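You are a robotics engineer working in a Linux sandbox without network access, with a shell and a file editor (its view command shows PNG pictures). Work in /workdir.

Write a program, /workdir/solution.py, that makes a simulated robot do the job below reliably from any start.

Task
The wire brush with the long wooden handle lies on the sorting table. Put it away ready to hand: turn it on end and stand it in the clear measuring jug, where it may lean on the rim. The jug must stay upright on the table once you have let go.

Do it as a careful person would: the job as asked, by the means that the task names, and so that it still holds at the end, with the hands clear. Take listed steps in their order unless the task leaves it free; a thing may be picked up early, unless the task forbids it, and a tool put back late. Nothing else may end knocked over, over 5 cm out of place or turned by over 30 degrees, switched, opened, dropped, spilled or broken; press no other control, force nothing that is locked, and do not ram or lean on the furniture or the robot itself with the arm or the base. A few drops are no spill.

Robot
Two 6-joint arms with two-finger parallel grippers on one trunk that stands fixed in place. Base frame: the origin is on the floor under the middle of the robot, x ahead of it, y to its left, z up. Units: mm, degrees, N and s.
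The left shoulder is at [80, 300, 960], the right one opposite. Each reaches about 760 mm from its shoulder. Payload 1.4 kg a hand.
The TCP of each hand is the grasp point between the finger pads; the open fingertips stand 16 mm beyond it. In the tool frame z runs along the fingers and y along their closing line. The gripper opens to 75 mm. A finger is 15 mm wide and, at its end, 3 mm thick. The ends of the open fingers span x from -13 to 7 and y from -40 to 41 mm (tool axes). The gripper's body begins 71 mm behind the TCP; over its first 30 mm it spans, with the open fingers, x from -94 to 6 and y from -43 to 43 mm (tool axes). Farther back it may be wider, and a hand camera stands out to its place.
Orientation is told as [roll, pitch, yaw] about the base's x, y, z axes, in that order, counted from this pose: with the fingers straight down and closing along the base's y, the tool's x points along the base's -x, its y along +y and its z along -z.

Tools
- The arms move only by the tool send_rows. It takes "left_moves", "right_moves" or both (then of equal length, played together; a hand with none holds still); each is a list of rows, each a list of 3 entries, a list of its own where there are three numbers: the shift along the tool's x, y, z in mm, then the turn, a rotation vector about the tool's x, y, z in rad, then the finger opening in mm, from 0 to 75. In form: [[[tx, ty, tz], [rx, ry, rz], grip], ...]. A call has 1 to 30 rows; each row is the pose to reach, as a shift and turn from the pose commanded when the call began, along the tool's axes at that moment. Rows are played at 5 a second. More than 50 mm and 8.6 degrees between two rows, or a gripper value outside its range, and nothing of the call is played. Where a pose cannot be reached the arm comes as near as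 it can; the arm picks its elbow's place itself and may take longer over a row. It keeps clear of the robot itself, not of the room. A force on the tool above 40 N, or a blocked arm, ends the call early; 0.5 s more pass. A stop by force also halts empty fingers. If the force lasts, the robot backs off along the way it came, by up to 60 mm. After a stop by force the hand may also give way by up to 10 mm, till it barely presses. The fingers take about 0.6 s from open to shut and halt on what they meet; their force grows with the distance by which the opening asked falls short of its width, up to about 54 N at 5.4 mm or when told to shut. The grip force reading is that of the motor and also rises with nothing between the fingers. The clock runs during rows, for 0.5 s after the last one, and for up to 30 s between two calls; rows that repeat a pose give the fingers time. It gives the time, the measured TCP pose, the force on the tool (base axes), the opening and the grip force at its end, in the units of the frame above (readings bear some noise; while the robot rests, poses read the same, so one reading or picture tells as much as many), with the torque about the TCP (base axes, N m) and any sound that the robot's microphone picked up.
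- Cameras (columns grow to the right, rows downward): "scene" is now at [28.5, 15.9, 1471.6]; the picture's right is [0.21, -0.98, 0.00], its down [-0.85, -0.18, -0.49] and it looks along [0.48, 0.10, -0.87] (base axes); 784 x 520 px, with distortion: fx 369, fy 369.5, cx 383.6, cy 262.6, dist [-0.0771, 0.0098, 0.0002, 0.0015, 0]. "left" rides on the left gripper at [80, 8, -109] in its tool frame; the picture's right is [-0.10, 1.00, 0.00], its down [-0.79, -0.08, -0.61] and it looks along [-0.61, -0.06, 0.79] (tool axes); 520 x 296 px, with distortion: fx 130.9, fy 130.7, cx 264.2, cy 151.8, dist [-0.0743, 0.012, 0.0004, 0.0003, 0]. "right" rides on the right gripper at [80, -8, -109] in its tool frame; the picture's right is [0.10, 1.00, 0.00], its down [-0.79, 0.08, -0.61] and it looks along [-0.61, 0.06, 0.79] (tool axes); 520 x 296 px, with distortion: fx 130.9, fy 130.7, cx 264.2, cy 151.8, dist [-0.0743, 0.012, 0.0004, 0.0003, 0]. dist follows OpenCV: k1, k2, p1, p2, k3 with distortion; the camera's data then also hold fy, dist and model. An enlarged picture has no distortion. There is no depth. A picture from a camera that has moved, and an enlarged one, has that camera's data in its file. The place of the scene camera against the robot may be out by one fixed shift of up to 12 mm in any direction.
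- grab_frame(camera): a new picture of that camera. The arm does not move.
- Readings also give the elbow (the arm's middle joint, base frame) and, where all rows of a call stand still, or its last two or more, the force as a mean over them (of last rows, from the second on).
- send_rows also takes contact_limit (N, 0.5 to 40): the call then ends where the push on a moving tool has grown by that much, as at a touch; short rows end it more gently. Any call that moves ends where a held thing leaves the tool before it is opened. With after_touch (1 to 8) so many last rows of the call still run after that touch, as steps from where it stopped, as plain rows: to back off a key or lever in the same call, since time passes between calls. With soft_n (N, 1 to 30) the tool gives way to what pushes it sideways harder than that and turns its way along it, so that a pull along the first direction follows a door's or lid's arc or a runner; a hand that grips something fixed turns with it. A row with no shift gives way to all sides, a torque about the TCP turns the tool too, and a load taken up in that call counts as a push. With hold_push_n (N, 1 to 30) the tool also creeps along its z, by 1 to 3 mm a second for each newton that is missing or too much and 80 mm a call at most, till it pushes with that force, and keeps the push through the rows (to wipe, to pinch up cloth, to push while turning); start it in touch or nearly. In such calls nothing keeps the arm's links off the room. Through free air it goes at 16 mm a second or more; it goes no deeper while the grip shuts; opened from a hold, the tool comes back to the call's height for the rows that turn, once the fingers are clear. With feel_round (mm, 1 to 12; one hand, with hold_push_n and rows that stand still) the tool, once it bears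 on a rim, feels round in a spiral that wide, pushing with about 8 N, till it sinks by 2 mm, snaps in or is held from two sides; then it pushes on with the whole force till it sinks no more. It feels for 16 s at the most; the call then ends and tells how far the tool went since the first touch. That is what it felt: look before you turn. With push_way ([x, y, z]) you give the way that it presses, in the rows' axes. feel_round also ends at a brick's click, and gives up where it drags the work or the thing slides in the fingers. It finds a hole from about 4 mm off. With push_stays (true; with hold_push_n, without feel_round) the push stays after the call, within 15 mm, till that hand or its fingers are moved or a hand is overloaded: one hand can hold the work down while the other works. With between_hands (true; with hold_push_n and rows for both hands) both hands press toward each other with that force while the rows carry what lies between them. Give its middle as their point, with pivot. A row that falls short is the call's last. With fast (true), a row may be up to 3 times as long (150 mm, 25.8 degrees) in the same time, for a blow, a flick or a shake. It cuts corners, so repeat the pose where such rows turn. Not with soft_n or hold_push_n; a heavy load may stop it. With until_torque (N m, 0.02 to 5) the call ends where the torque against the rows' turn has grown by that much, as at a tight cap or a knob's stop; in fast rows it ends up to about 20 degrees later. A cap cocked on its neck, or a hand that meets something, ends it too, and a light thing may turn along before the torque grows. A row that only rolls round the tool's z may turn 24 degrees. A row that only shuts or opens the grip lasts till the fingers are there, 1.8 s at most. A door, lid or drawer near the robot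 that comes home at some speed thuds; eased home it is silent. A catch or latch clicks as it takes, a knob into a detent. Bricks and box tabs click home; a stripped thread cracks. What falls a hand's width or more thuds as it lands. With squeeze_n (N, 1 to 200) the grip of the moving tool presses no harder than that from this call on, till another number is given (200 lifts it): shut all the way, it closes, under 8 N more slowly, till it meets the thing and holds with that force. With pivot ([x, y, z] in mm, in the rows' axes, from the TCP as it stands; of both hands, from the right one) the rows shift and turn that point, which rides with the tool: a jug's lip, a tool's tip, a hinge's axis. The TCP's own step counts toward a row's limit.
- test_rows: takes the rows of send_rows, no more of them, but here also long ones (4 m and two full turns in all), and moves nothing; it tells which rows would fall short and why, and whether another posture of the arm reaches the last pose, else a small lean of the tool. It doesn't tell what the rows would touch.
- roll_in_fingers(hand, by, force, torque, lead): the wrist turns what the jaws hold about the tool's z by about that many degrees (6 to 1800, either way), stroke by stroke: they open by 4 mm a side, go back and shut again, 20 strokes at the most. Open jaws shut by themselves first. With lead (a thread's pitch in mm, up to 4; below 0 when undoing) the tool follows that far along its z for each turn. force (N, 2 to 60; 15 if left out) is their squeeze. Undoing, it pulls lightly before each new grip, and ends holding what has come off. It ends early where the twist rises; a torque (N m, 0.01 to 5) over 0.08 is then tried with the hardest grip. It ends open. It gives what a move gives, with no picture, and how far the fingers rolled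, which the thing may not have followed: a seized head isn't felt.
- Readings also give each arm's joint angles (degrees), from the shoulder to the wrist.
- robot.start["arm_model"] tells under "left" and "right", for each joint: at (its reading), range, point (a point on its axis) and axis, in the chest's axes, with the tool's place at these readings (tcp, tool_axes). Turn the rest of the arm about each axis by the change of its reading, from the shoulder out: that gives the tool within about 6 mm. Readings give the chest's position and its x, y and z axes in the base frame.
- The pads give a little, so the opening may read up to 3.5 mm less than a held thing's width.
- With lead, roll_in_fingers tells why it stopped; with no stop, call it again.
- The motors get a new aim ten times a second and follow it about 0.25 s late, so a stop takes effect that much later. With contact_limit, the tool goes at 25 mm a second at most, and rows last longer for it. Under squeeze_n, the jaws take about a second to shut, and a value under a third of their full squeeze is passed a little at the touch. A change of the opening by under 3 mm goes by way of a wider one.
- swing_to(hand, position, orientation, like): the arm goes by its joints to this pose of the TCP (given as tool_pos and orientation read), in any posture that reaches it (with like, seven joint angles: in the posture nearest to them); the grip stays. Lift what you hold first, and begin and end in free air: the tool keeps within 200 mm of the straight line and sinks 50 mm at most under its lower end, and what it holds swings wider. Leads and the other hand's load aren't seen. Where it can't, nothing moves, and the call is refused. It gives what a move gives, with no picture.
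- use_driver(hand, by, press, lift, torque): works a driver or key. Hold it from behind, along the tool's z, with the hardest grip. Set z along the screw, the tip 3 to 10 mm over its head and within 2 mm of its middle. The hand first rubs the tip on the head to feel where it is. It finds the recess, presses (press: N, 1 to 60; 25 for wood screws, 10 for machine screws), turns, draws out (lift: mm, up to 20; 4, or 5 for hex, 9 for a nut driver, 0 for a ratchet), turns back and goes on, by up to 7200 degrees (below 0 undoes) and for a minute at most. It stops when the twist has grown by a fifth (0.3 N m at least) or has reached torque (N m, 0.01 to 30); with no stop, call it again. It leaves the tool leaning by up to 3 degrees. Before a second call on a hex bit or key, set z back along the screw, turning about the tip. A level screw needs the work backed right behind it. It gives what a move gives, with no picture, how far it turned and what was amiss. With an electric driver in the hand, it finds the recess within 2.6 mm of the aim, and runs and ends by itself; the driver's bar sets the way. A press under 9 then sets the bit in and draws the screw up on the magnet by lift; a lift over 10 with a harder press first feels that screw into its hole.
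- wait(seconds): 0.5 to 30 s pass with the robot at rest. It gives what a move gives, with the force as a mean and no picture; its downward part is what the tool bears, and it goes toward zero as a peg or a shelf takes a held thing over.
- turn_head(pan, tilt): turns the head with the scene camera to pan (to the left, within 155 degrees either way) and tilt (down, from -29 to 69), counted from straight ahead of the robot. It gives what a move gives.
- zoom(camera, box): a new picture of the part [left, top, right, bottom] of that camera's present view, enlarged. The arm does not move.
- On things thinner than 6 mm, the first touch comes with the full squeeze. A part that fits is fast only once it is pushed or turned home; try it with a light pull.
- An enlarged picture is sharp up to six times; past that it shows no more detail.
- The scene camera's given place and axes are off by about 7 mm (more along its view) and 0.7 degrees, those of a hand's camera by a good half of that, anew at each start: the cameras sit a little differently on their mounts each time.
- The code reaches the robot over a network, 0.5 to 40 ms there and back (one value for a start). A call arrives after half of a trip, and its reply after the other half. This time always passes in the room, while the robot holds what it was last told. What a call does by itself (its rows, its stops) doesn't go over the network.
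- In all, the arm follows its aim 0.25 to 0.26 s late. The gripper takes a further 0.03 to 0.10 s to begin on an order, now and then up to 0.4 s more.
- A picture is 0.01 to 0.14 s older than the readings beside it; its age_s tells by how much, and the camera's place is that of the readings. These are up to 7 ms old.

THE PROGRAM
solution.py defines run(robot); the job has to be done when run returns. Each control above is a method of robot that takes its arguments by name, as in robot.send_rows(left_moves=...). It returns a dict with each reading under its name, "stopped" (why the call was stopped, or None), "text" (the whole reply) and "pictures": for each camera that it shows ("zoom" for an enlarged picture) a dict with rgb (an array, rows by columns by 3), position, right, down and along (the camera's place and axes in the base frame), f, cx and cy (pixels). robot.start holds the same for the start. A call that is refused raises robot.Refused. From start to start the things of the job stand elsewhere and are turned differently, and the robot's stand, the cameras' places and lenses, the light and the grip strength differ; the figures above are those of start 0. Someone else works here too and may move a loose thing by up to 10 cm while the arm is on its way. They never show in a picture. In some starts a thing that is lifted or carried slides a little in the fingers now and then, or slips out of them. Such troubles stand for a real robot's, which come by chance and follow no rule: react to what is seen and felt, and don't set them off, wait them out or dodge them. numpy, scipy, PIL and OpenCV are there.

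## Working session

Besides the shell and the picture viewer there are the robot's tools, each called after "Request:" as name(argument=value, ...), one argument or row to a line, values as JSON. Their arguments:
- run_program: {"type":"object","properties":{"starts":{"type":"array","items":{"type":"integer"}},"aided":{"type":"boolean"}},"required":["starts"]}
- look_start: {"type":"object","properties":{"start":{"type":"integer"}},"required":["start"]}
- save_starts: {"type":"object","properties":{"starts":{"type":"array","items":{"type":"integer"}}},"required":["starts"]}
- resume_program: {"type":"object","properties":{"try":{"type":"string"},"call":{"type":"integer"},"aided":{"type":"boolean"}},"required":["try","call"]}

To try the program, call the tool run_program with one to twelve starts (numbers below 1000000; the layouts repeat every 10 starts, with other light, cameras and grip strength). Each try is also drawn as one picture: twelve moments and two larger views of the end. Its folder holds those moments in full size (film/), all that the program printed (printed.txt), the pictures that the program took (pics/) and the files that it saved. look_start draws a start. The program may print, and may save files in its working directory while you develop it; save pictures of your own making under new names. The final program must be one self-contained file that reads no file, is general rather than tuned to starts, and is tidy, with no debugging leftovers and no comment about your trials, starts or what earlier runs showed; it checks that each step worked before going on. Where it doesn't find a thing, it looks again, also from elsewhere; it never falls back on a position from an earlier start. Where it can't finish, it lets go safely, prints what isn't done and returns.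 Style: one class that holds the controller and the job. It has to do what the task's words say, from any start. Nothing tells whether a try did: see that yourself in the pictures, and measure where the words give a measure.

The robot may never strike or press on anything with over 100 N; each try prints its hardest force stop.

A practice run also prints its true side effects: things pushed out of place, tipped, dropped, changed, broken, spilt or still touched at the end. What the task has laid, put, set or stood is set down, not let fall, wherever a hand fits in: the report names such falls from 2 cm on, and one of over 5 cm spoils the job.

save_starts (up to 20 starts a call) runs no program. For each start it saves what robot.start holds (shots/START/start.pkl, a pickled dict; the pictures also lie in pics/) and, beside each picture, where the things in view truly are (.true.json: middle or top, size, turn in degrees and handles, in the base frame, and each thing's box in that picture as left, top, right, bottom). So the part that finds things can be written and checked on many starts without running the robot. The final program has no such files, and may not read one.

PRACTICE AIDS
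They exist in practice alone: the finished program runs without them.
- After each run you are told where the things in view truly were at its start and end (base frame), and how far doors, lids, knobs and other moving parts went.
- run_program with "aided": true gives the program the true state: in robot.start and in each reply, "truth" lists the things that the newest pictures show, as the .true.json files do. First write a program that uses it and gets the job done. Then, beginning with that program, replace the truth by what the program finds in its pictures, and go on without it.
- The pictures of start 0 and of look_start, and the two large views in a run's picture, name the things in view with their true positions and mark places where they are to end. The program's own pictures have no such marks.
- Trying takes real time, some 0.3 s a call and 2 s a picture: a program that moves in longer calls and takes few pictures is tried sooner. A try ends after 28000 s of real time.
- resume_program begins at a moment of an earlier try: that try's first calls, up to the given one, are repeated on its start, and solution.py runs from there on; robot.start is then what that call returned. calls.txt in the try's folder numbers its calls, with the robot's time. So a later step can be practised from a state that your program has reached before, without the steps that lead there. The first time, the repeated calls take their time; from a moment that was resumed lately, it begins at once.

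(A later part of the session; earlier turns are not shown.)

```bash
cd /workdir && wc -l main.py && sed -n 1,330p main.py
```

```text
929 main.py
"""Stands the wire brush, head down, in the clear measuring jug.

Poses are 4 x 4 matrices in the base frame; lengths are in mm and angles in degrees. The brush's
frame lies in the middle of its wood, with x toward the head and z away from the bristles. The
jug's frame lies in the middle of its base, with x toward its handle.
"""

from itertools import product

import cv2
import numpy as np
from numpy.linalg import inv, norm
from scipy import ndimage
from scipy.spatial.transform import Rotation

UP = np.array([0.0, 0.0, 1.0])
TABLE = 720.0
CELL = 8.0
MAP_X, MAP_Y = np.arange(208, 1100, CELL), np.arange(-800, 800, CELL)

SIDE = {"left": 1, "right": -1}
FINGERS_DOWN = np.diag([-1.0, 1.0, -1.0, 1.0])
UPPER_ARM, FOREARM, FOREARM_BEND, WRIST_LINK = 264.0, 252.2, np.radians(13.76), 74.0
WRIST_IN_TOOL = np.array([[-44.0, 0.0, -166.3]])
JOINT_LOW = np.array([-95.0, -35.0, 28.0, -83.0, -72.0, -113.0])
JOINT_HIGH = np.array([95.0, 110.0, 155.0, 83.0, 72.0, 113.0])
TRUNK_BOXES = np.array([[[-200, -400, 0], [150, 400, 900]], [[-200, -90, 0], [110, 90, 1600]]])
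OPEN = 64.0

JUG_HEIGHT, JUG_RIM, JUG_BASE, JUG_FLOOR = 145.0, 59.0, 50.3, 2.0
JUG_HANDLE_BOX = np.array([[-72.0, -12.0, 30.0], [101.0, 12.0, 142.0]])
JUG_HANDLE = np.array([[68, 0, 135], [76, 0, 135], [84, 0, 135]]
                      + [[96.7 - 0.42 * k, 0, 112 - 10.3 * k] for k in range(7)])
OVER_JUG = JUG_HEIGHT + 50.0

HEAD_BOX = np.array([[0.0, -15.0, -7.0], [131.0, 15.0, 7.0]])
BRISTLE_BOX = np.array([[13.0, -12.0, -33.0], [121.0, 12.0, -7.5]])
BRUSH_FOOT = np.array([[133.0, 0.0, -11.0]])
BRUSH_BALANCE = np.array([[40.0, 0.0, 0.0]])
BRUSH_BALLS = np.array([[x, 0, 0, 13] for x in (-120, -90, -60, -30)]
                       + [[x, 0, -13, 21] for x in (10, 45, 80, 113)], float)
BRUSH_RESTS = ((33.0, 0.0), (15.0, 84.0), (15.0, -84.0), (7.0, 180.0))  # wood's height and roll

HEAD_VIEWS = ((-3, 53), (-25, 58), (20, 58), (0, 45))
JUG_SEEN, BRUSH_SEEN = 0.4, 0.7
NO_WAY = 1000.0


# Geometry

def vec(x, y, z):
    return np.stack(np.broadcast_arrays(x, y, z), -1).astype(float)


def unit(v):
    return v / np.maximum(norm(v, axis=-1, keepdims=True), 1e-9)


def pose(shift=(0, 0, 0), turn=(0, 0, 0)):
    """Poses from shifts and rotation vectors."""
    shift, turn = np.broadcast_arrays(np.asarray(shift, float), np.radians(turn))
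    frames = np.tile(np.eye(4), shift.shape[:-1] + (1, 1))
    turns = Rotation.from_rotvec(turn.reshape(-1, 3).copy()).as_matrix()
    frames[..., :3, :3] = turns.reshape(turn.shape + (3,))
    frames[..., :3, 3] = shift
    return frames


def place_of(frames):
    return frames[..., :3, 3]


def turn_of(frames):
    return Rotation.from_matrix(frames[..., :3, :3]).as_rotvec(degrees=True)


def heading_of(frame):
    return np.degrees(np.arctan2(frame[1, 0], frame[0, 0]))


def on_table(spots, height=0.0, roll=0.0):
    """Poses of a level thing from rows of x, y and heading."""
    x, y, heading = np.moveaxis(np.asarray(spots), -1, 0)
    return pose(vec(x, y, TABLE + height), vec(0, 0, heading)) @ pose(turn=(roll, 0, 0))


def raised(frames, height):
    return pose(height * UP) @ frames


def to_base(frames, points):
    return points @ np.swapaxes(frames[..., :3, :3], -1, -2) + frames[..., None, :3, 3]


def to_frame(frames, points):
    return (points - frames[..., None, :3, 3]) @ frames[..., :3, :3]


def signed_distance(excess):
    return norm(np.maximum(excess, 0), axis=-1) + np.minimum(excess.max(-1), 0)


def box_distance(box, points):
    return signed_distance(np.maximum(box[0] - points, points - box[1]))


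def crosses(box, points, rays):
    """Whether rays that leave the points pass through the box."""
    ends = (box[:, None, None] - points) / (rays + 1e-9)
    return np.maximum(ends.min(0).max(-1), 0) < ends.max(0).min(-1)


def shortfall(value, good, poor):
    """A cost that is 0 from good upward and 1 at poor."""
    return (np.maximum(good - value, 0) / (good - poor)) ** 2


def climb(score, start, spread, probes, count=150, first_count=None):
    """Maximises score(trials, probe) by the cross-entropy method, one round for each probe."""
    rng = np.random.default_rng(0)
    best = mean = np.array(start, float)
    scatter = np.diag(np.square(spread, dtype=float))
    least = scatter * 3e-4
    size = first_count or count
    for probe in probes:
        trials = np.vstack([best, mean, rng.multivariate_normal(mean, scatter, size)])
        elite = trials[np.argsort(-score(trials, probe))[:count // 8]]
        centre = elite.mean(0) if size > count else mean
        scatter = (elite - centre).T @ (elite - centre) / len(elite) + least
        best, mean, size = elite[0], elite.mean(0), count
    return best


# Arm model

def arm_base(hand):
    return np.array([60.0, 300.0 * SIDE[hand], 960.0])


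def joints_for(hand, tools):
    """Joint angles for tool poses; beyond the reach, the elbow's angle falls below its range."""
    x, y, z = (tools[..., :3, k] for k in range(3))
    wrist = to_base(tools, WRIST_IN_TOOL)[..., 0, :] - arm_base(hand)
    swing = np.arctan2(wrist[..., 1], wrist[..., 0])
    outward = vec(np.cos(swing), np.sin(swing), 0)
    pitch = np.arctan2((z * outward).sum(-1), -z[..., 2])
    yaw = np.arcsin(np.clip((z * np.cross(UP, outward)).sum(-1), -1, 1))
    yaw_axis = outward * np.cos(pitch)[..., None] + UP * np.sin(pitch)[..., None]
    roll = np.arctan2((yaw_axis * y).sum(-1), -(yaw_axis * x).sum(-1))
    ahead = norm(wrist[..., :2], axis=-1) - 20 - WRIST_LINK * np.sin(pitch)
    above = wrist[..., 2] + WRIST_LINK * np.cos(pitch)
    cosine = (ahead ** 2 + above ** 2 - UPPER_ARM ** 2 - FOREARM ** 2) / (2 * UPPER_ARM * FOREARM)
    bend = np.arccos(np.clip(cosine, -1, 1)) - np.maximum(cosine - 1, 0)
    shoulder = np.arctan2(ahead, above) - np.arctan2(FOREARM * np.sin(bend),
                                                     UPPER_ARM + FOREARM * np.cos(bend))
    elbow = bend + FOREARM_BEND
    nod = np.pi - pitch - shoulder - elbow
    return np.degrees(np.stack([swing, shoulder, elbow, nod, yaw, roll], -1))


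def slack(joints):
    """Degrees left to the nearest joint limit."""
    return np.minimum(joints - JOINT_LOW, JOINT_HIGH - joints).min(-1)


def nearest_joints(hand, tool):
    """Joint angles within the limits that bring the tool close to the pose."""
    joints = joints_for(hand, tool)
    joints += max(JOINT_LOW[2] - joints[2], 0) * np.array([0, -0.5, 1, -0.5, 0, 0])
    return np.clip(joints, JOINT_LOW, JOINT_HIGH)


def arm_at(hand, joints, gap=OPEN):
    """Tool poses, and the centres and radii of balls that cover the arm, fingertips first."""
    swing, shoulder, elbow, nod, yaw, roll = np.moveaxis(np.radians(joints)[..., None], -2, 0)
    outward = np.concatenate([np.cos(swing), np.sin(swing), 0 * swing], -1)

    def link(angle):
        return outward * np.sin(angle) + UP * np.cos(angle)

    pitch = shoulder + elbow + nod
    top = arm_base(hand) + 20 * outward
    middle = top + UPPER_ARM * link(shoulder)
    end = middle + FOREARM * link(shoulder + elbow - FOREARM_BEND)
    wrist = end + WRIST_LINK * link(pitch)
    z = link(pitch) * np.cos(yaw) + np.cross(UP, outward) * np.sin(yaw)
    under = link(pitch + np.pi / 2)
    x = under * np.cos(roll) + np.cross(z, under) * np.sin(roll)
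    tools = np.tile(np.eye(4), z.shape[:-1] + (1, 1))
    tools[..., :3, :] = np.stack([x, np.cross(z, x), z, wrist], -1)
    tools = tools @ pose(-WRIST_IN_TOOL[0])

    half = gap / 2
    pairs = [(-3, half + 1, 8, 8), (-12, half + 3, -15, 14), (-30, half + 4, -40, 20),
             (-12, half + 4, -62, 18), (-70, half + 4, -62, 20), (-20, 22, -88, 28),
             (-68, 22, -88, 28)]
    balls = np.array([(a, way * b, c, r) for a, b, c, r in pairs for way in (1, -1)]
                     + [(-44, 0, -125, 38), (-44, 0, -166, 48), (87, 0, -120, 22),
                        (40, 0, -118, 14)])
    links = [wrist - 55 * under] + [end + (middle - end) * k / 5 for k in range(5)]
    links += [middle + (top - middle) * k / 4 for k in range(5)]
    centres = np.concatenate([to_base(tools, balls[:, :3]), np.stack(links, -2)], -2)
    return tools, centres, np.r_[balls[:, 3], 36, 46, 38, 38, 42, 50, 66, 50, 42, 42, 55]


# Pictures

def project(view, points):
    relative = points - view["position"]
    depth = np.maximum(relative @ view["along"], 1.0)
    x, y = relative @ view["right"] / depth, relative @ view["down"] / depth
    if "dist" in view:
        k1, k2, p1, p2, k3 = view["dist"]
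        r2 = np.minimum(x * x + y * y, 25)
        gain = 1 + r2 * (k1 + r2 * (k2 + r2 * k3)) + 2 * p1 * y + 2 * p2 * x
        x, y = x * gain + p2 * r2, y * gain + p1 * r2
    return np.stack([view["cx"] + view["f"] * x, view["cy"] + view.get("fy", view["f"]) * y], -1)


def sample(view, layers, points):
    """The layers' values where a 2-D array of points is seen; NaN outside the picture."""
    pixels = np.clip(project(view, points), -9, 9999).astype(np.float32)
    return cv2.remap(layers, pixels, None, cv2.INTER_LINEAR, borderValue=(np.nan,) * 4)


def colours(view):
    """Log lightness, red over blue and green tint, each counted from the bare table's."""
    smooth = cv2.GaussianBlur(view["rgb"].astype(np.float32), (0, 0), 1.0)
    red, green, blue = cv2.split(np.log(smooth + 6))
    light, warm, tint = (red + green + blue) / 3, red - blue, green - (red + blue) / 2
    pallor = light - 10 * np.maximum(np.abs(tint) - 0.04, 0)
    bare = pallor >= np.percentile(pallor, 65)
    return [layer - np.median(layer[bare]) for layer in (light, warm, tint)], bare


def feature_layers(view, centres, radii):
    """Lightness, wood colour, fine grain, and whether one of the given balls may hide a pixel."""
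    (light, warm, tint), bare = colours(view)
    wood = np.maximum(warm + 2 * np.minimum(tint, 0) - 4 * np.maximum(tint - 0.08, 0), -0.08)
    grey = np.log(view["rgb"].mean(2, dtype=np.float32) + 12)
    grain = cv2.GaussianBlur(np.abs(grey - cv2.medianBlur(grey, 5)), (0, 0), 2.0)
    grain = np.tanh(np.maximum(grain / (np.median(grain[bare]) + 1e-3) - 1.5, 0) / 1.5)
    rows, columns = np.indices(light.shape)
    rays = unit(view["along"] + (columns[..., None] - view["cx"]) / view["f"] * view["right"]
                + (rows[..., None] - view["cy"]) / view["f"] * view["down"])
    hidden = np.zeros(light.shape, bool)
    for offset, radius in zip(centres - view["position"], radii):
        if norm(offset) > radius + 15:
            hidden |= rays @ offset > np.sqrt(offset @ offset - radius ** 2)
    return np.dstack([light, wood, grain, hidden]).astype(np.float32)


def rating(match, hidden):
    """The mean match of the points that can be seen, and their share of all points."""
    shown = np.isfinite(match) & (hidden < 0.5)
    return np.where(shown, match, 0).sum(-1) / np.maximum(shown.sum(-1), 1), shown.mean(-1)


def brush_match(view, frames, probe):
    """How well the picture shows the brush at each pose: score, mean match and share seen."""
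    eye = to_frame(frames, view["position"])
    stations = np.linspace(-116, 116, 18)
    spine = vec(np.r_[stations, stations, [-121] * 4, [118] * 4], 0, 0)
    swing = np.radians(np.r_[[0] * 18, [180] * 18, -40, -75, -105, -140, 40, 75, 105, 140])
    half_width = np.interp(spine[:, :1], [-115, -9, 16], [12, 10, 15])
    rays = unit(eye - spine)
    across = unit(np.cross(rays, [1.0, 0.0, 0.0]))
    normal = across * np.cos(swing)[:, None] + np.cross(across, rays) * np.sin(swing)[:, None]
    outline = (spine + (half_width - 4.5) * unit(normal * [1, 1, 0])
               + 2.5 * np.sign(normal) * UP + 4.5 * normal)
    inside = outline - probe * normal
    inner = sample(view, view["layers"], to_base(frames, inside))
    step = inner - sample(view, view["layers"], to_base(frames, outline + probe * normal))
    wooden = np.clip(inner[..., 1] / 0.12, 0, 1)
    match = wooden * (np.tanh(np.maximum(step[..., 1], 0) / 0.2)
                      + np.tanh(np.hypot(step[..., 1] / 0.25, step[..., 0] / 0.5))) / 2
    match = np.where(crosses(BRISTLE_BOX, inside, rays), 0.6 * inner[..., 2] * (1 - wooden), match)

    tufts = vec(np.linspace(22, 112, 5)[:, None, None], [[-7], [7]], [-16, -27]).reshape(-1, 3)
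    found = sample(view, view["layers"], to_base(frames, tufts))
    wiry = found[..., 2] * np.clip(1.5 - found[..., 1] / 0.12, 0, 1) - 0.4
    wiry *= (1 - found[..., 3]) * ~crosses(HEAD_BOX, tufts, unit(eye - tufts))
    score = (np.nan_to_num(np.maximum(match, 0.45 * inner[..., 3]), nan=0.45).mean(-1)
             + 0.25 * np.nan_to_num(wiry).mean(-1))
    return score, *rating(match, inner[..., 3])


def jug_match(view, frames, probe, body_only=False):
    """How well the picture shows the jug at each pose: score, mean match and share seen.

    Each clear wall dims what lies behind it, so every edge has a known darker side.
    """
    eye = to_frame(frames, view["position"])
    angle = np.radians(np.arange(0, 360, 15 if body_only else 7.5))
    ring = vec(np.cos(angle), np.sin(angle), 0)
    spout = 0 if body_only else 12 * np.exp(-((angle[:, None] - np.pi) / 0.27) ** 2)
    edges, darker = [], []
    for loop, wall in (((JUG_RIM + spout) * ring + JUG_HEIGHT * UP, -UP),
                       (JUG_BASE * ring[::2] + JUG_FLOOR * UP, UP)):
        normal = unit(np.cross(np.roll(loop, 1, 0) - np.roll(loop, -1, 0), eye - loop))
        edges.append(np.broadcast_to(loop, normal.shape))
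        darker.append(normal * np.sign(normal @ wall)[..., None])
    share = np.linspace(0.1, 0.9, 5 if body_only else 10)[:, None]
    flare = JUG_RIM - JUG_BASE
    graze = (JUG_BASE + flare * eye[..., 2] / JUG_HEIGHT) / norm(eye[..., :2], axis=-1)
    for way in (1, -1):
        bearing = np.arctan2(eye[..., 1], eye[..., 0]) + way * np.arccos(np.minimum(graze, 1))
        outward = vec(np.cos(bearing), np.sin(bearing), 0)
        edges.append(outward * (JUG_BASE + flare * share) + JUG_HEIGHT * share * UP)
        darker.append(np.broadcast_to(-outward, edges[-1].shape))
        if not body_only:
            normal = way * unit(np.cross(np.gradient(JUG_HANDLE, axis=0), eye - JUG_HANDLE))
            edges.append(JUG_HANDLE + 4.4 * normal + np.sign(normal) * [0, 7.5, 0])
            darker.append(-normal)
    edges, darker = np.concatenate(edges, 1), np.concatenate(darker, 1)
    bright = sample(view, view["layers"], to_base(frames, edges - probe * darker))
    step = (bright - sample(view, view["layers"], to_base(frames, edges + probe * darker)))
    match = np.tanh(step[..., 0] / 0.06) / (1 + (step[..., 0] / 0.4) ** 4)
    return np.nan_to_num(match).mean(-1), *rating(match, bright[..., 3])


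class BrushJob:
    """Controller and job. A step that fails raises RuntimeError, and the job looks anew."""

    def __init__(self, robot):
        self.robot = robot
        self.reply = robot.start
        self.aim = {hand: self.tool(hand) for hand in SIDE}
        self.opening = dict.fromkeys(SIDE, OPEN)
        self.scene = robot.start["pictures"]["scene"]
```

```bash
cd /workdir && sed -n 330,660p main.py
```

```text
        self.scene = robot.start["pictures"]["scene"]
        self.scene_shift = np.zeros(3)  # correction of the scene camera's place
        self.map_origin = vec(MAP_X[0], MAP_Y[0], 0)
        self.edge_map = np.zeros((len(MAP_X), len(MAP_Y)))  # distance inside the table's edge
        self.height_map = np.zeros_like(self.edge_map)  # height of other things on the table
        self.jug = None
        self.jug_filled = False
        self.rest = BRUSH_RESTS[0]
        self.hand = None  # the hand at work
        self.held = None  # the brush's pose in that hand's tool frame

    # Moving

    def tool(self, hand):
        turn = Rotation.from_euler("xyz", self.reply[f"{hand}_orientation"], degrees=True)
        return pose(self.reply[f"{hand}_tool_pos"], turn.as_rotvec(degrees=True)) @ FINGERS_DOWN

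    def gap(self, hand):
        return self.reply[f"{hand}_finger_gap"]

    def play(self, hand, tools, **options):
        """Sends the poses as rows, and tells whether they ran to their end."""
        for part in np.array_split(tools, -(-len(tools) // 30)):
            steps = inv(self.aim[hand]) @ part
            rows = [[shift.tolist(), turn.tolist(), self.opening[hand]]
                    for shift, turn in zip(place_of(steps), np.radians(turn_of(steps)))]
            self.reply = self.robot.send_rows(**{f"{hand}_moves": rows}, **options)
            self.aim[hand] = self.tool(hand) if self.reply["stopped"] else part[-1]
            self.check_hold()
            if self.reply["stopped"]:
                return False
        return True

    def check_hold(self):
        if self.held is not None and self.gap(self.hand) < 7:
            self.held = None
            raise RuntimeError("the brush slipped out of the fingers")

    def line(self, hand, goal, step=14.0, **options):
        """Moves the commanded pose straight to the goal, and tells whether it got there."""
        start = self.aim[hand]
        change = inv(start) @ goal
        count = 1 + int(max(norm(place_of(change)) / step, norm(turn_of(change)) / 4))
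        share = np.linspace(0, 1, count + 1)[1:, None]
        return self.play(hand, start @ pose(share * place_of(change), share * turn_of(change)),
                         **options)

    def steer(self, hand, goal, tolerance=None):
        """Moves straight so that the reading comes to the goal, making up for the soft joints."""
        for _ in range(1 if tolerance is None else 3):
            lag = inv(self.tool(hand)) @ self.aim[hand]
            lag = pose(np.clip(place_of(lag), -20, 20), np.clip(turn_of(lag), -5, 5))
            if not self.line(hand, goal @ lag):
                raise RuntimeError(f"the {hand} hand was stopped: {self.reply['stopped']}")
            if tolerance and norm(place_of(goal) - place_of(self.tool(hand))) < tolerance:
                return

    def follow(self, hand, path):
        """Plays a finely spaced path of joint angles, easing in and out."""
        tools = arm_at(hand, path)[0]
        steps = inv(tools[:-1]) @ tools[1:]
        effort = np.max([norm(place_of(steps), axis=1) / 28, norm(turn_of(steps), axis=1) / 7,
                         np.abs(np.diff(path, axis=0)).max(1) / 8], 0)
        effort = np.r_[0, np.cumsum(effort + 1e-6)]
        rows = np.arange(int(effort[-1]) + 3)
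        pace = np.cumsum(np.minimum(np.minimum(rows, rows[::-1]) + 1, 3))
        joints = [np.interp(pace / pace[-1] * effort[-1], effort, column) for column in path.T]
        if not self.play(hand, arm_at(hand, np.transpose(joints))[0]):
            raise RuntimeError(f"the {hand} arm was stopped: {self.reply['stopped']}")
        if norm(place_of(self.aim[hand]) - place_of(self.tool(hand))) > 50:
            raise RuntimeError(f"the {hand} arm fell short of its goal")

    def rise(self, hand, height):
        """Goes up as straight as the joints allow."""
        path = [nearest_joints(hand, raised(self.aim[hand], part))
                for part in np.linspace(0, height, 40)]
        self.follow(hand, np.vstack([joints_for(hand, self.aim[hand]), path]))

    def travel(self, hand, goal):
        """Goes to the goal on a curve in joint space that keeps clear of everything."""
        start, end = joints_for(hand, self.aim[hand]), nearest_joints(hand, goal)
        held = self.held if hand == self.hand else None

        def curves(bends, count):
            t = np.linspace(0, 1, count)[:, None]
            bulge = 4 * t * (1 - t) * ((1 - t) * bends[..., None, :6] + t * bends[..., None, 6:])
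            return np.clip(start + t * (end - start) + bulge,
                           np.minimum(JOINT_LOW, start), np.maximum(JOINT_HIGH, start))

        def score(bends, _):
            path = curves(bends, 24)
            from_jug, from_rest = self.room(hand, path, held, whole_robot=True)
            cost = (10 * shortfall(from_jug, 50, 15) + 10 * shortfall(from_rest, 45, 10)
                    + 0.5 * shortfall(from_jug, 130, 40))
            if held is not None:
                balance = to_base(arm_at(hand, path)[0] @ held, BRUSH_BALANCE)[..., 0, :]
                cost += shortfall(self.lookup(self.edge_map, balance), 200, 50)
                cost += ((balance[..., 2] - TABLE) / 400) ** 2
            return -cost.mean(-1) - norm(np.diff(path, axis=-2), axis=-1).sum(-1) / 150

        spread = np.tile([12, 12, 15, 15, 10, 10], 2) * min(1, 0.1 + norm(end - start) / 60)
        path = curves(climb(score, np.zeros(12), spread, range(8), 120, 300), 150)
        room = np.min(self.room(hand, path, held, whole_robot=True), 0)
        if room.min() < min(10, room[0] - 5, room[-1] - 5):
            raise RuntimeError(f"the {hand} arm has no clear way")
        self.follow(hand, path)

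    def set_fingers(self, hand, opening):
        self.opening[hand] = opening
        self.play(hand, np.array([self.aim[hand]] * 3))

    def park(self, hand):
        goal = (pose((290, 480 * SIDE[hand], 1030), (0, 0, 38 * SIDE[hand]))
                @ pose(turn=(0, -20, 0)) @ FINGERS_DOWN)
        if norm(place_of(goal) - place_of(self.tool(hand))) > 40:
            lacking = TABLE + 130 - self.tool(hand)[2, 3]
            if lacking > 10:
                self.rise(hand, lacking)
            self.opening[hand] = OPEN
            self.travel(hand, goal)

    # Seeing

    def view_of(self, picture, camera):
        """The picture with its camera's corrected place and its feature layers."""
        shift, margin = (self.scene_shift, 8) if camera == "scene" else (0, 0)
        view = dict(picture, position=picture["position"] + shift)
        arms = [arm_at(hand, joints_for(hand, self.tool(hand)), self.gap(hand)) for hand in SIDE]
        view["layers"] = feature_layers(view, np.vstack([arm[1] for arm in arms]),
                                        np.hstack([arm[2] for arm in arms]) + margin)
        return view

    def close_up(self, point, reach):
        """An enlarged scene picture of all within reach of the point."""
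        height, width = self.scene["rgb"].shape[:2]
        point = point - self.scene_shift
        depth = (point - self.scene["position"]) @ self.scene["along"]
        size = np.array([width, height])
        half = size * min(reach * self.scene["f"] / depth / height, 0.5)
        middle = np.clip(project(self.scene, point), half, size - half)
        box = [int(edge) for edge in np.r_[middle - half, middle + half]]
        return self.view_of(self.robot.zoom(camera="scene", box=box)["pictures"]["zoom"], "scene")

    def overview(self, pan, tilt):
        """Turns the head and takes a whole scene picture."""
        if np.abs(np.subtract(self.reply["head pan, tilt"], (pan, tilt))).max() > 1:
            self.reply = self.robot.turn_head(pan=pan, tilt=tilt)
        self.scene = self.robot.grab_frame(camera="scene")["pictures"]["scene"]
        return self.view_of(self.scene, "scene")

    def map_table(self, view):
        """Maps where the table ends and how high the coloured things on it may be."""
        grid = vec(MAP_X[:, None], MAP_Y, TABLE) + self.scene_shift
        (light, warm, tint), _ = colours(view)
        pale = sample(view, light, grid)
        light -= np.nanpercentile(pale, 85)
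        warm -= np.median(sample(view, warm, grid)[pale > np.nanpercentile(pale, 70)])
        busy = cv2.GaussianBlur(np.abs(tint - cv2.blur(tint, (7, 7))), (0, 0), 3)
        things = (tint > 0.1) | (warm < -0.4) | ((warm > 0.7) & (tint < -0.2)) | (busy > 0.025)
        things = ndimage.binary_fill_holes(ndimage.binary_closing(things, np.ones((11, 11))))
        labels, count = ndimage.label(ndimage.binary_opening(things, np.ones((9, 9))))
        lit = np.r_[False, ndimage.mean(light, labels, np.arange(1, count + 1)) > -1.1]
        things = lit[labels]

        edgy = cv2.morphologyEx(light, cv2.MORPH_GRADIENT, np.ones((3, 3))) > 0.2
        brown = np.maximum(warm + 2 * np.minimum(tint, 0), 0)
        bare = ndimage.binary_erosion((light - 1.5 * brown > -0.55) & ~things & ~edgy)
        bare = sample(view, bare.astype(np.float32), grid) > 0.5
        labels, _ = ndimage.label(ndimage.binary_opening(bare, np.ones((5, 5))))
        bare = labels == 1 + np.argmax(np.bincount(labels.ravel(), minlength=2)[1:])

        levels = [sample(view, things.astype(np.float32), grid + height * UP) > 0.5
                  for height in range(0, 180, 20)]
        table = ndimage.grey_closing(bare | levels[0], size=(11, 11))
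        self.map_origin = grid[0, 0]
        self.height_map = ndimage.maximum_filter(20.0 * np.cumprod(levels, 0).sum(0), 9)
        self.edge_map = CELL * (ndimage.distance_transform_edt(table)
                                - ndimage.distance_transform_edt(~table))

    def lookup(self, table_map, points):
        cells = np.rint((points - self.map_origin)[..., :2] / CELL).astype(int)
        cells = np.clip(cells, 0, np.array(table_map.shape) - 1)
        return table_map[cells[..., 0], cells[..., 1]]

    def jug_places(self, view, middle, reach, step):
        """The likeliest places of the jug on the table within reach of a point."""
        span = np.arange(-reach, reach + 1, step)
        spots = vec(middle[0] + span[:, None], middle[1] + span, 0).reshape(-1, 3)
        spots = spots[(self.lookup(self.edge_map, spots) > 0) & (spots[:, 0] > MAP_X[0])]
        scores = np.hstack([jug_match(view, on_table(part), 4, body_only=True)[0]
                            for part in np.array_split(spots, 1 + len(spots) // 8000)])
        scores -= 0.15 * (self.lookup(self.height_map, spots) > 0)
        for _ in range(4):
            best = spots[scores.argmax()]
            scores[norm(spots - best, axis=1) < 25] = -1
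            yield best

    def fit_jug(self, view, spot):
        """The jug's best pose near the spot, with its score, mean match and share seen."""
        def score(spots, probe, body_only=False):
            return jug_match(view, on_table(spots), probe, body_only)[0]

        spot = climb(lambda spots, probe: score(spots, probe, True), spot, (4, 4, 0), (3, 2, 2))
        spots = spot + vec(0, 0, np.arange(0, 360, 3))
        jug = on_table(climb(score, spots[score(spots, 2).argmax()], (2, 2, 3), (2, 1.5, 1.5)))
        return jug, *np.ravel(jug_match(view, jug[None], 2))

    def find_jug(self, overview):
        fits = []
        for spot in self.jug_places(overview, (500, 0), 480, 5):
            view = self.close_up(vec(spot[0], spot[1], TABLE + 75), 150)
            fits.append(self.fit_jug(view, next(self.jug_places(view, spot, 40, 4))))
            if fits[-1][1] > JUG_SEEN + 0.1:
                break
        jug, score, _, _ = max(fits, key=lambda fit: fit[1])
        return jug if score > JUG_SEEN else None

    def track_jug(self, view):
        """Updates the jug's pose from a picture of its surroundings; tells whether it is seen."""
        fits = [self.fit_jug(view, spot)
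                for spot in (place_of(self.jug) * [1, 1, 0],
                             *self.jug_places(view, place_of(self.jug), 128, 4))]
        jug, score, match, share = max(fits, key=lambda fit: fit[1])
        seen = score > JUG_SEEN or (match > JUG_SEEN and share > 0.5)
        if seen:
            self.jug = jug
        return seen

    def brush_places(self, view):
        """The likeliest places and headings of a long strip of wood on the table."""
        grid = vec(np.arange(200, 950, 7)[:, None], np.arange(-600, 600, 7), TABLE + 20)
        wood = np.nan_to_num(sample(view, view["layers"], grid)[..., 1])
        ridge = cv2.blur(cv2.morphologyEx(wood, cv2.MORPH_TOPHAT, np.ones((7, 7))), (3, 3))
        ridge *= self.lookup(self.edge_map, grid) > -20
        ridge *= np.where(self.lookup(self.height_map, grid) > 0, 0.4, 1)
        seeds = grid.reshape(-1, 3)[np.argsort(-ridge.ravel())[:400]]
        spots = vec(seeds[:, :1], seeds[:, 1:2], np.arange(0, 360, 5)).reshape(-1, 3)
        scores = brush_match(view, on_table(spots, 20), 6)[0]
        for _ in range(3):
            best = spots[scores.argmax()]
            scores[norm((spots - best)[:, :2], axis=1) < 80] = -1
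            yield best

    def fit_lying_brush(self, view, spot):
        """The best pose near the spot, with its way of resting and its score."""
        eye, fits = view["position"], []
        for rest, turn in product(BRUSH_RESTS, (0, 180)):
            def score(spots, probe, rest=rest):
                return brush_match(view, on_table(spots, *rest), probe)[0]

            scale = (eye[2] - TABLE - rest[0]) / (eye[2] - TABLE - 20)
            start = np.r_[eye[:2] + scale * (spot[:2] - eye[:2]), spot[2] + turn]
            best = climb(score, start, (12, 12, 3), (6, 5, 4, 3, 3, 2, 2, 2))
            fits.append((on_table(best, *rest), rest, score(best[None], 2)[0]))
        return max(fits, key=lambda fit: fit[2])

    def find_lying_brush(self, overview):
        fits = []
        for spot in self.brush_places(overview):
            view = self.close_up(vec(spot[0], spot[1], TABLE + 20), 170)
            fits.append(self.fit_lying_brush(view, spot))
            if fits[-1][2] > BRUSH_SEEN:
                break
        return max(fits, key=lambda fit: fit[2])

    def find_standing_brush(self):
        """The best pose of a brush that stands head down in the jug, and its score."""
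        view = self.close_up(place_of(self.jug) + 130 * UP, 200)

        def frames(trials):
            lean = (trials[:, 2:4] - trials[:, :2]) / JUG_HEIGHT
            turn = np.degrees(np.arctan(vec(-lean[:, 1], lean[:, 0], 0)))
            foot = place_of(self.jug) + vec(trials[:, 0], trials[:, 1], JUG_FLOOR)
            return pose(foot, turn) @ self.upright(trials[:, 4])

        def score(trials, probe):
            beyond = (shortfall(-norm(trials[:, :2], axis=1), -40, -60)
                      + shortfall(-norm(trials[:, 2:4], axis=1), -65, -85))
            return brush_match(view, frames(trials), probe)[0] - beyond

        fits = np.array([climb(score, (0, 0, 0, 0, spin), (20, 20, 30, 30, 30),
                               (6, 5, 4, 3, 3, 2, 2, 2), 200, 3000) for spin in range(0, 360, 90)])
        scores = score(fits, 2)
        return frames(fits)[scores.argmax()], scores.max()

    def brush_below(self, hand, expected):
        """The lying brush's pose as the hand's camera shows it, or None."""
        view = self.view_of(self.robot.grab_frame(camera=hand)["pictures"][hand], hand)
        level = expected @ pose(turn=(-self.rest[1], 0, 0))
        spread = np.array([20, 20, 7, 2.5, 5])

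        def frames(trials):
            turn = vec(0, trials[:, 3], trials[:, 4])
            return level @ pose(trials[:, :3], turn) @ pose(turn=(self.rest[1], 0, 0))

        def score(trials, probe):
            doubt = 0.006 * np.square(trials / spread).sum(1)
            return brush_match(view, frames(trials), probe)[0] - doubt

        best = climb(score, np.zeros(5), spread, (6, 5, 4, 3, 3, 2.5, 2, 2, 2), 240, 4000)
        brush = frames(best[None])
        _, match, share = np.ravel(brush_match(view, brush, 3))
        return brush[0] if match > 0.55 and share > 0.15 else None

    def brush_in_hand(self, view):
        """The held brush's pose as the scene picture shows it, or None."""
        tool = self.tool(self.hand)
        expected = tool @ self.held
        spread = np.array([16, 16, 5, 4, 7, 4])

        def frames(trials):
            return pose(trials[:, :3]) @ tool @ pose(turn=trials[:, 3:]) @ inv(tool) @ expected

        def score(trials, probe):
            doubt = 0.006 * np.square(trials / spread).sum(1)
            return brush_match(view, frames(trials), probe)[0] - doubt

        best = climb(score, np.zeros(6), spread, (6, 5, 4, 3, 3, 2.5, 2, 2, 2), 240, 5000)
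        brush = frames(best[None])
        _, match, share = np.ravel(brush_match(view, brush, 2))
        return brush[0] if match > 0.5 and share > 0.2 else None

    # Planning

    def room_for(self, centres, radii):
        """Free distance of each ball from the jug, and from the table, its things and the trunk."""
        from_rest = centres[..., 2] - TABLE - self.lookup(self.height_map, centres)
        for box in TRUNK_BOXES:
            from_rest = np.minimum(from_rest, box_distance(box, centres))
        if self.jug is None:
            return np.full(from_rest.shape, 1e3), from_rest - radii
```

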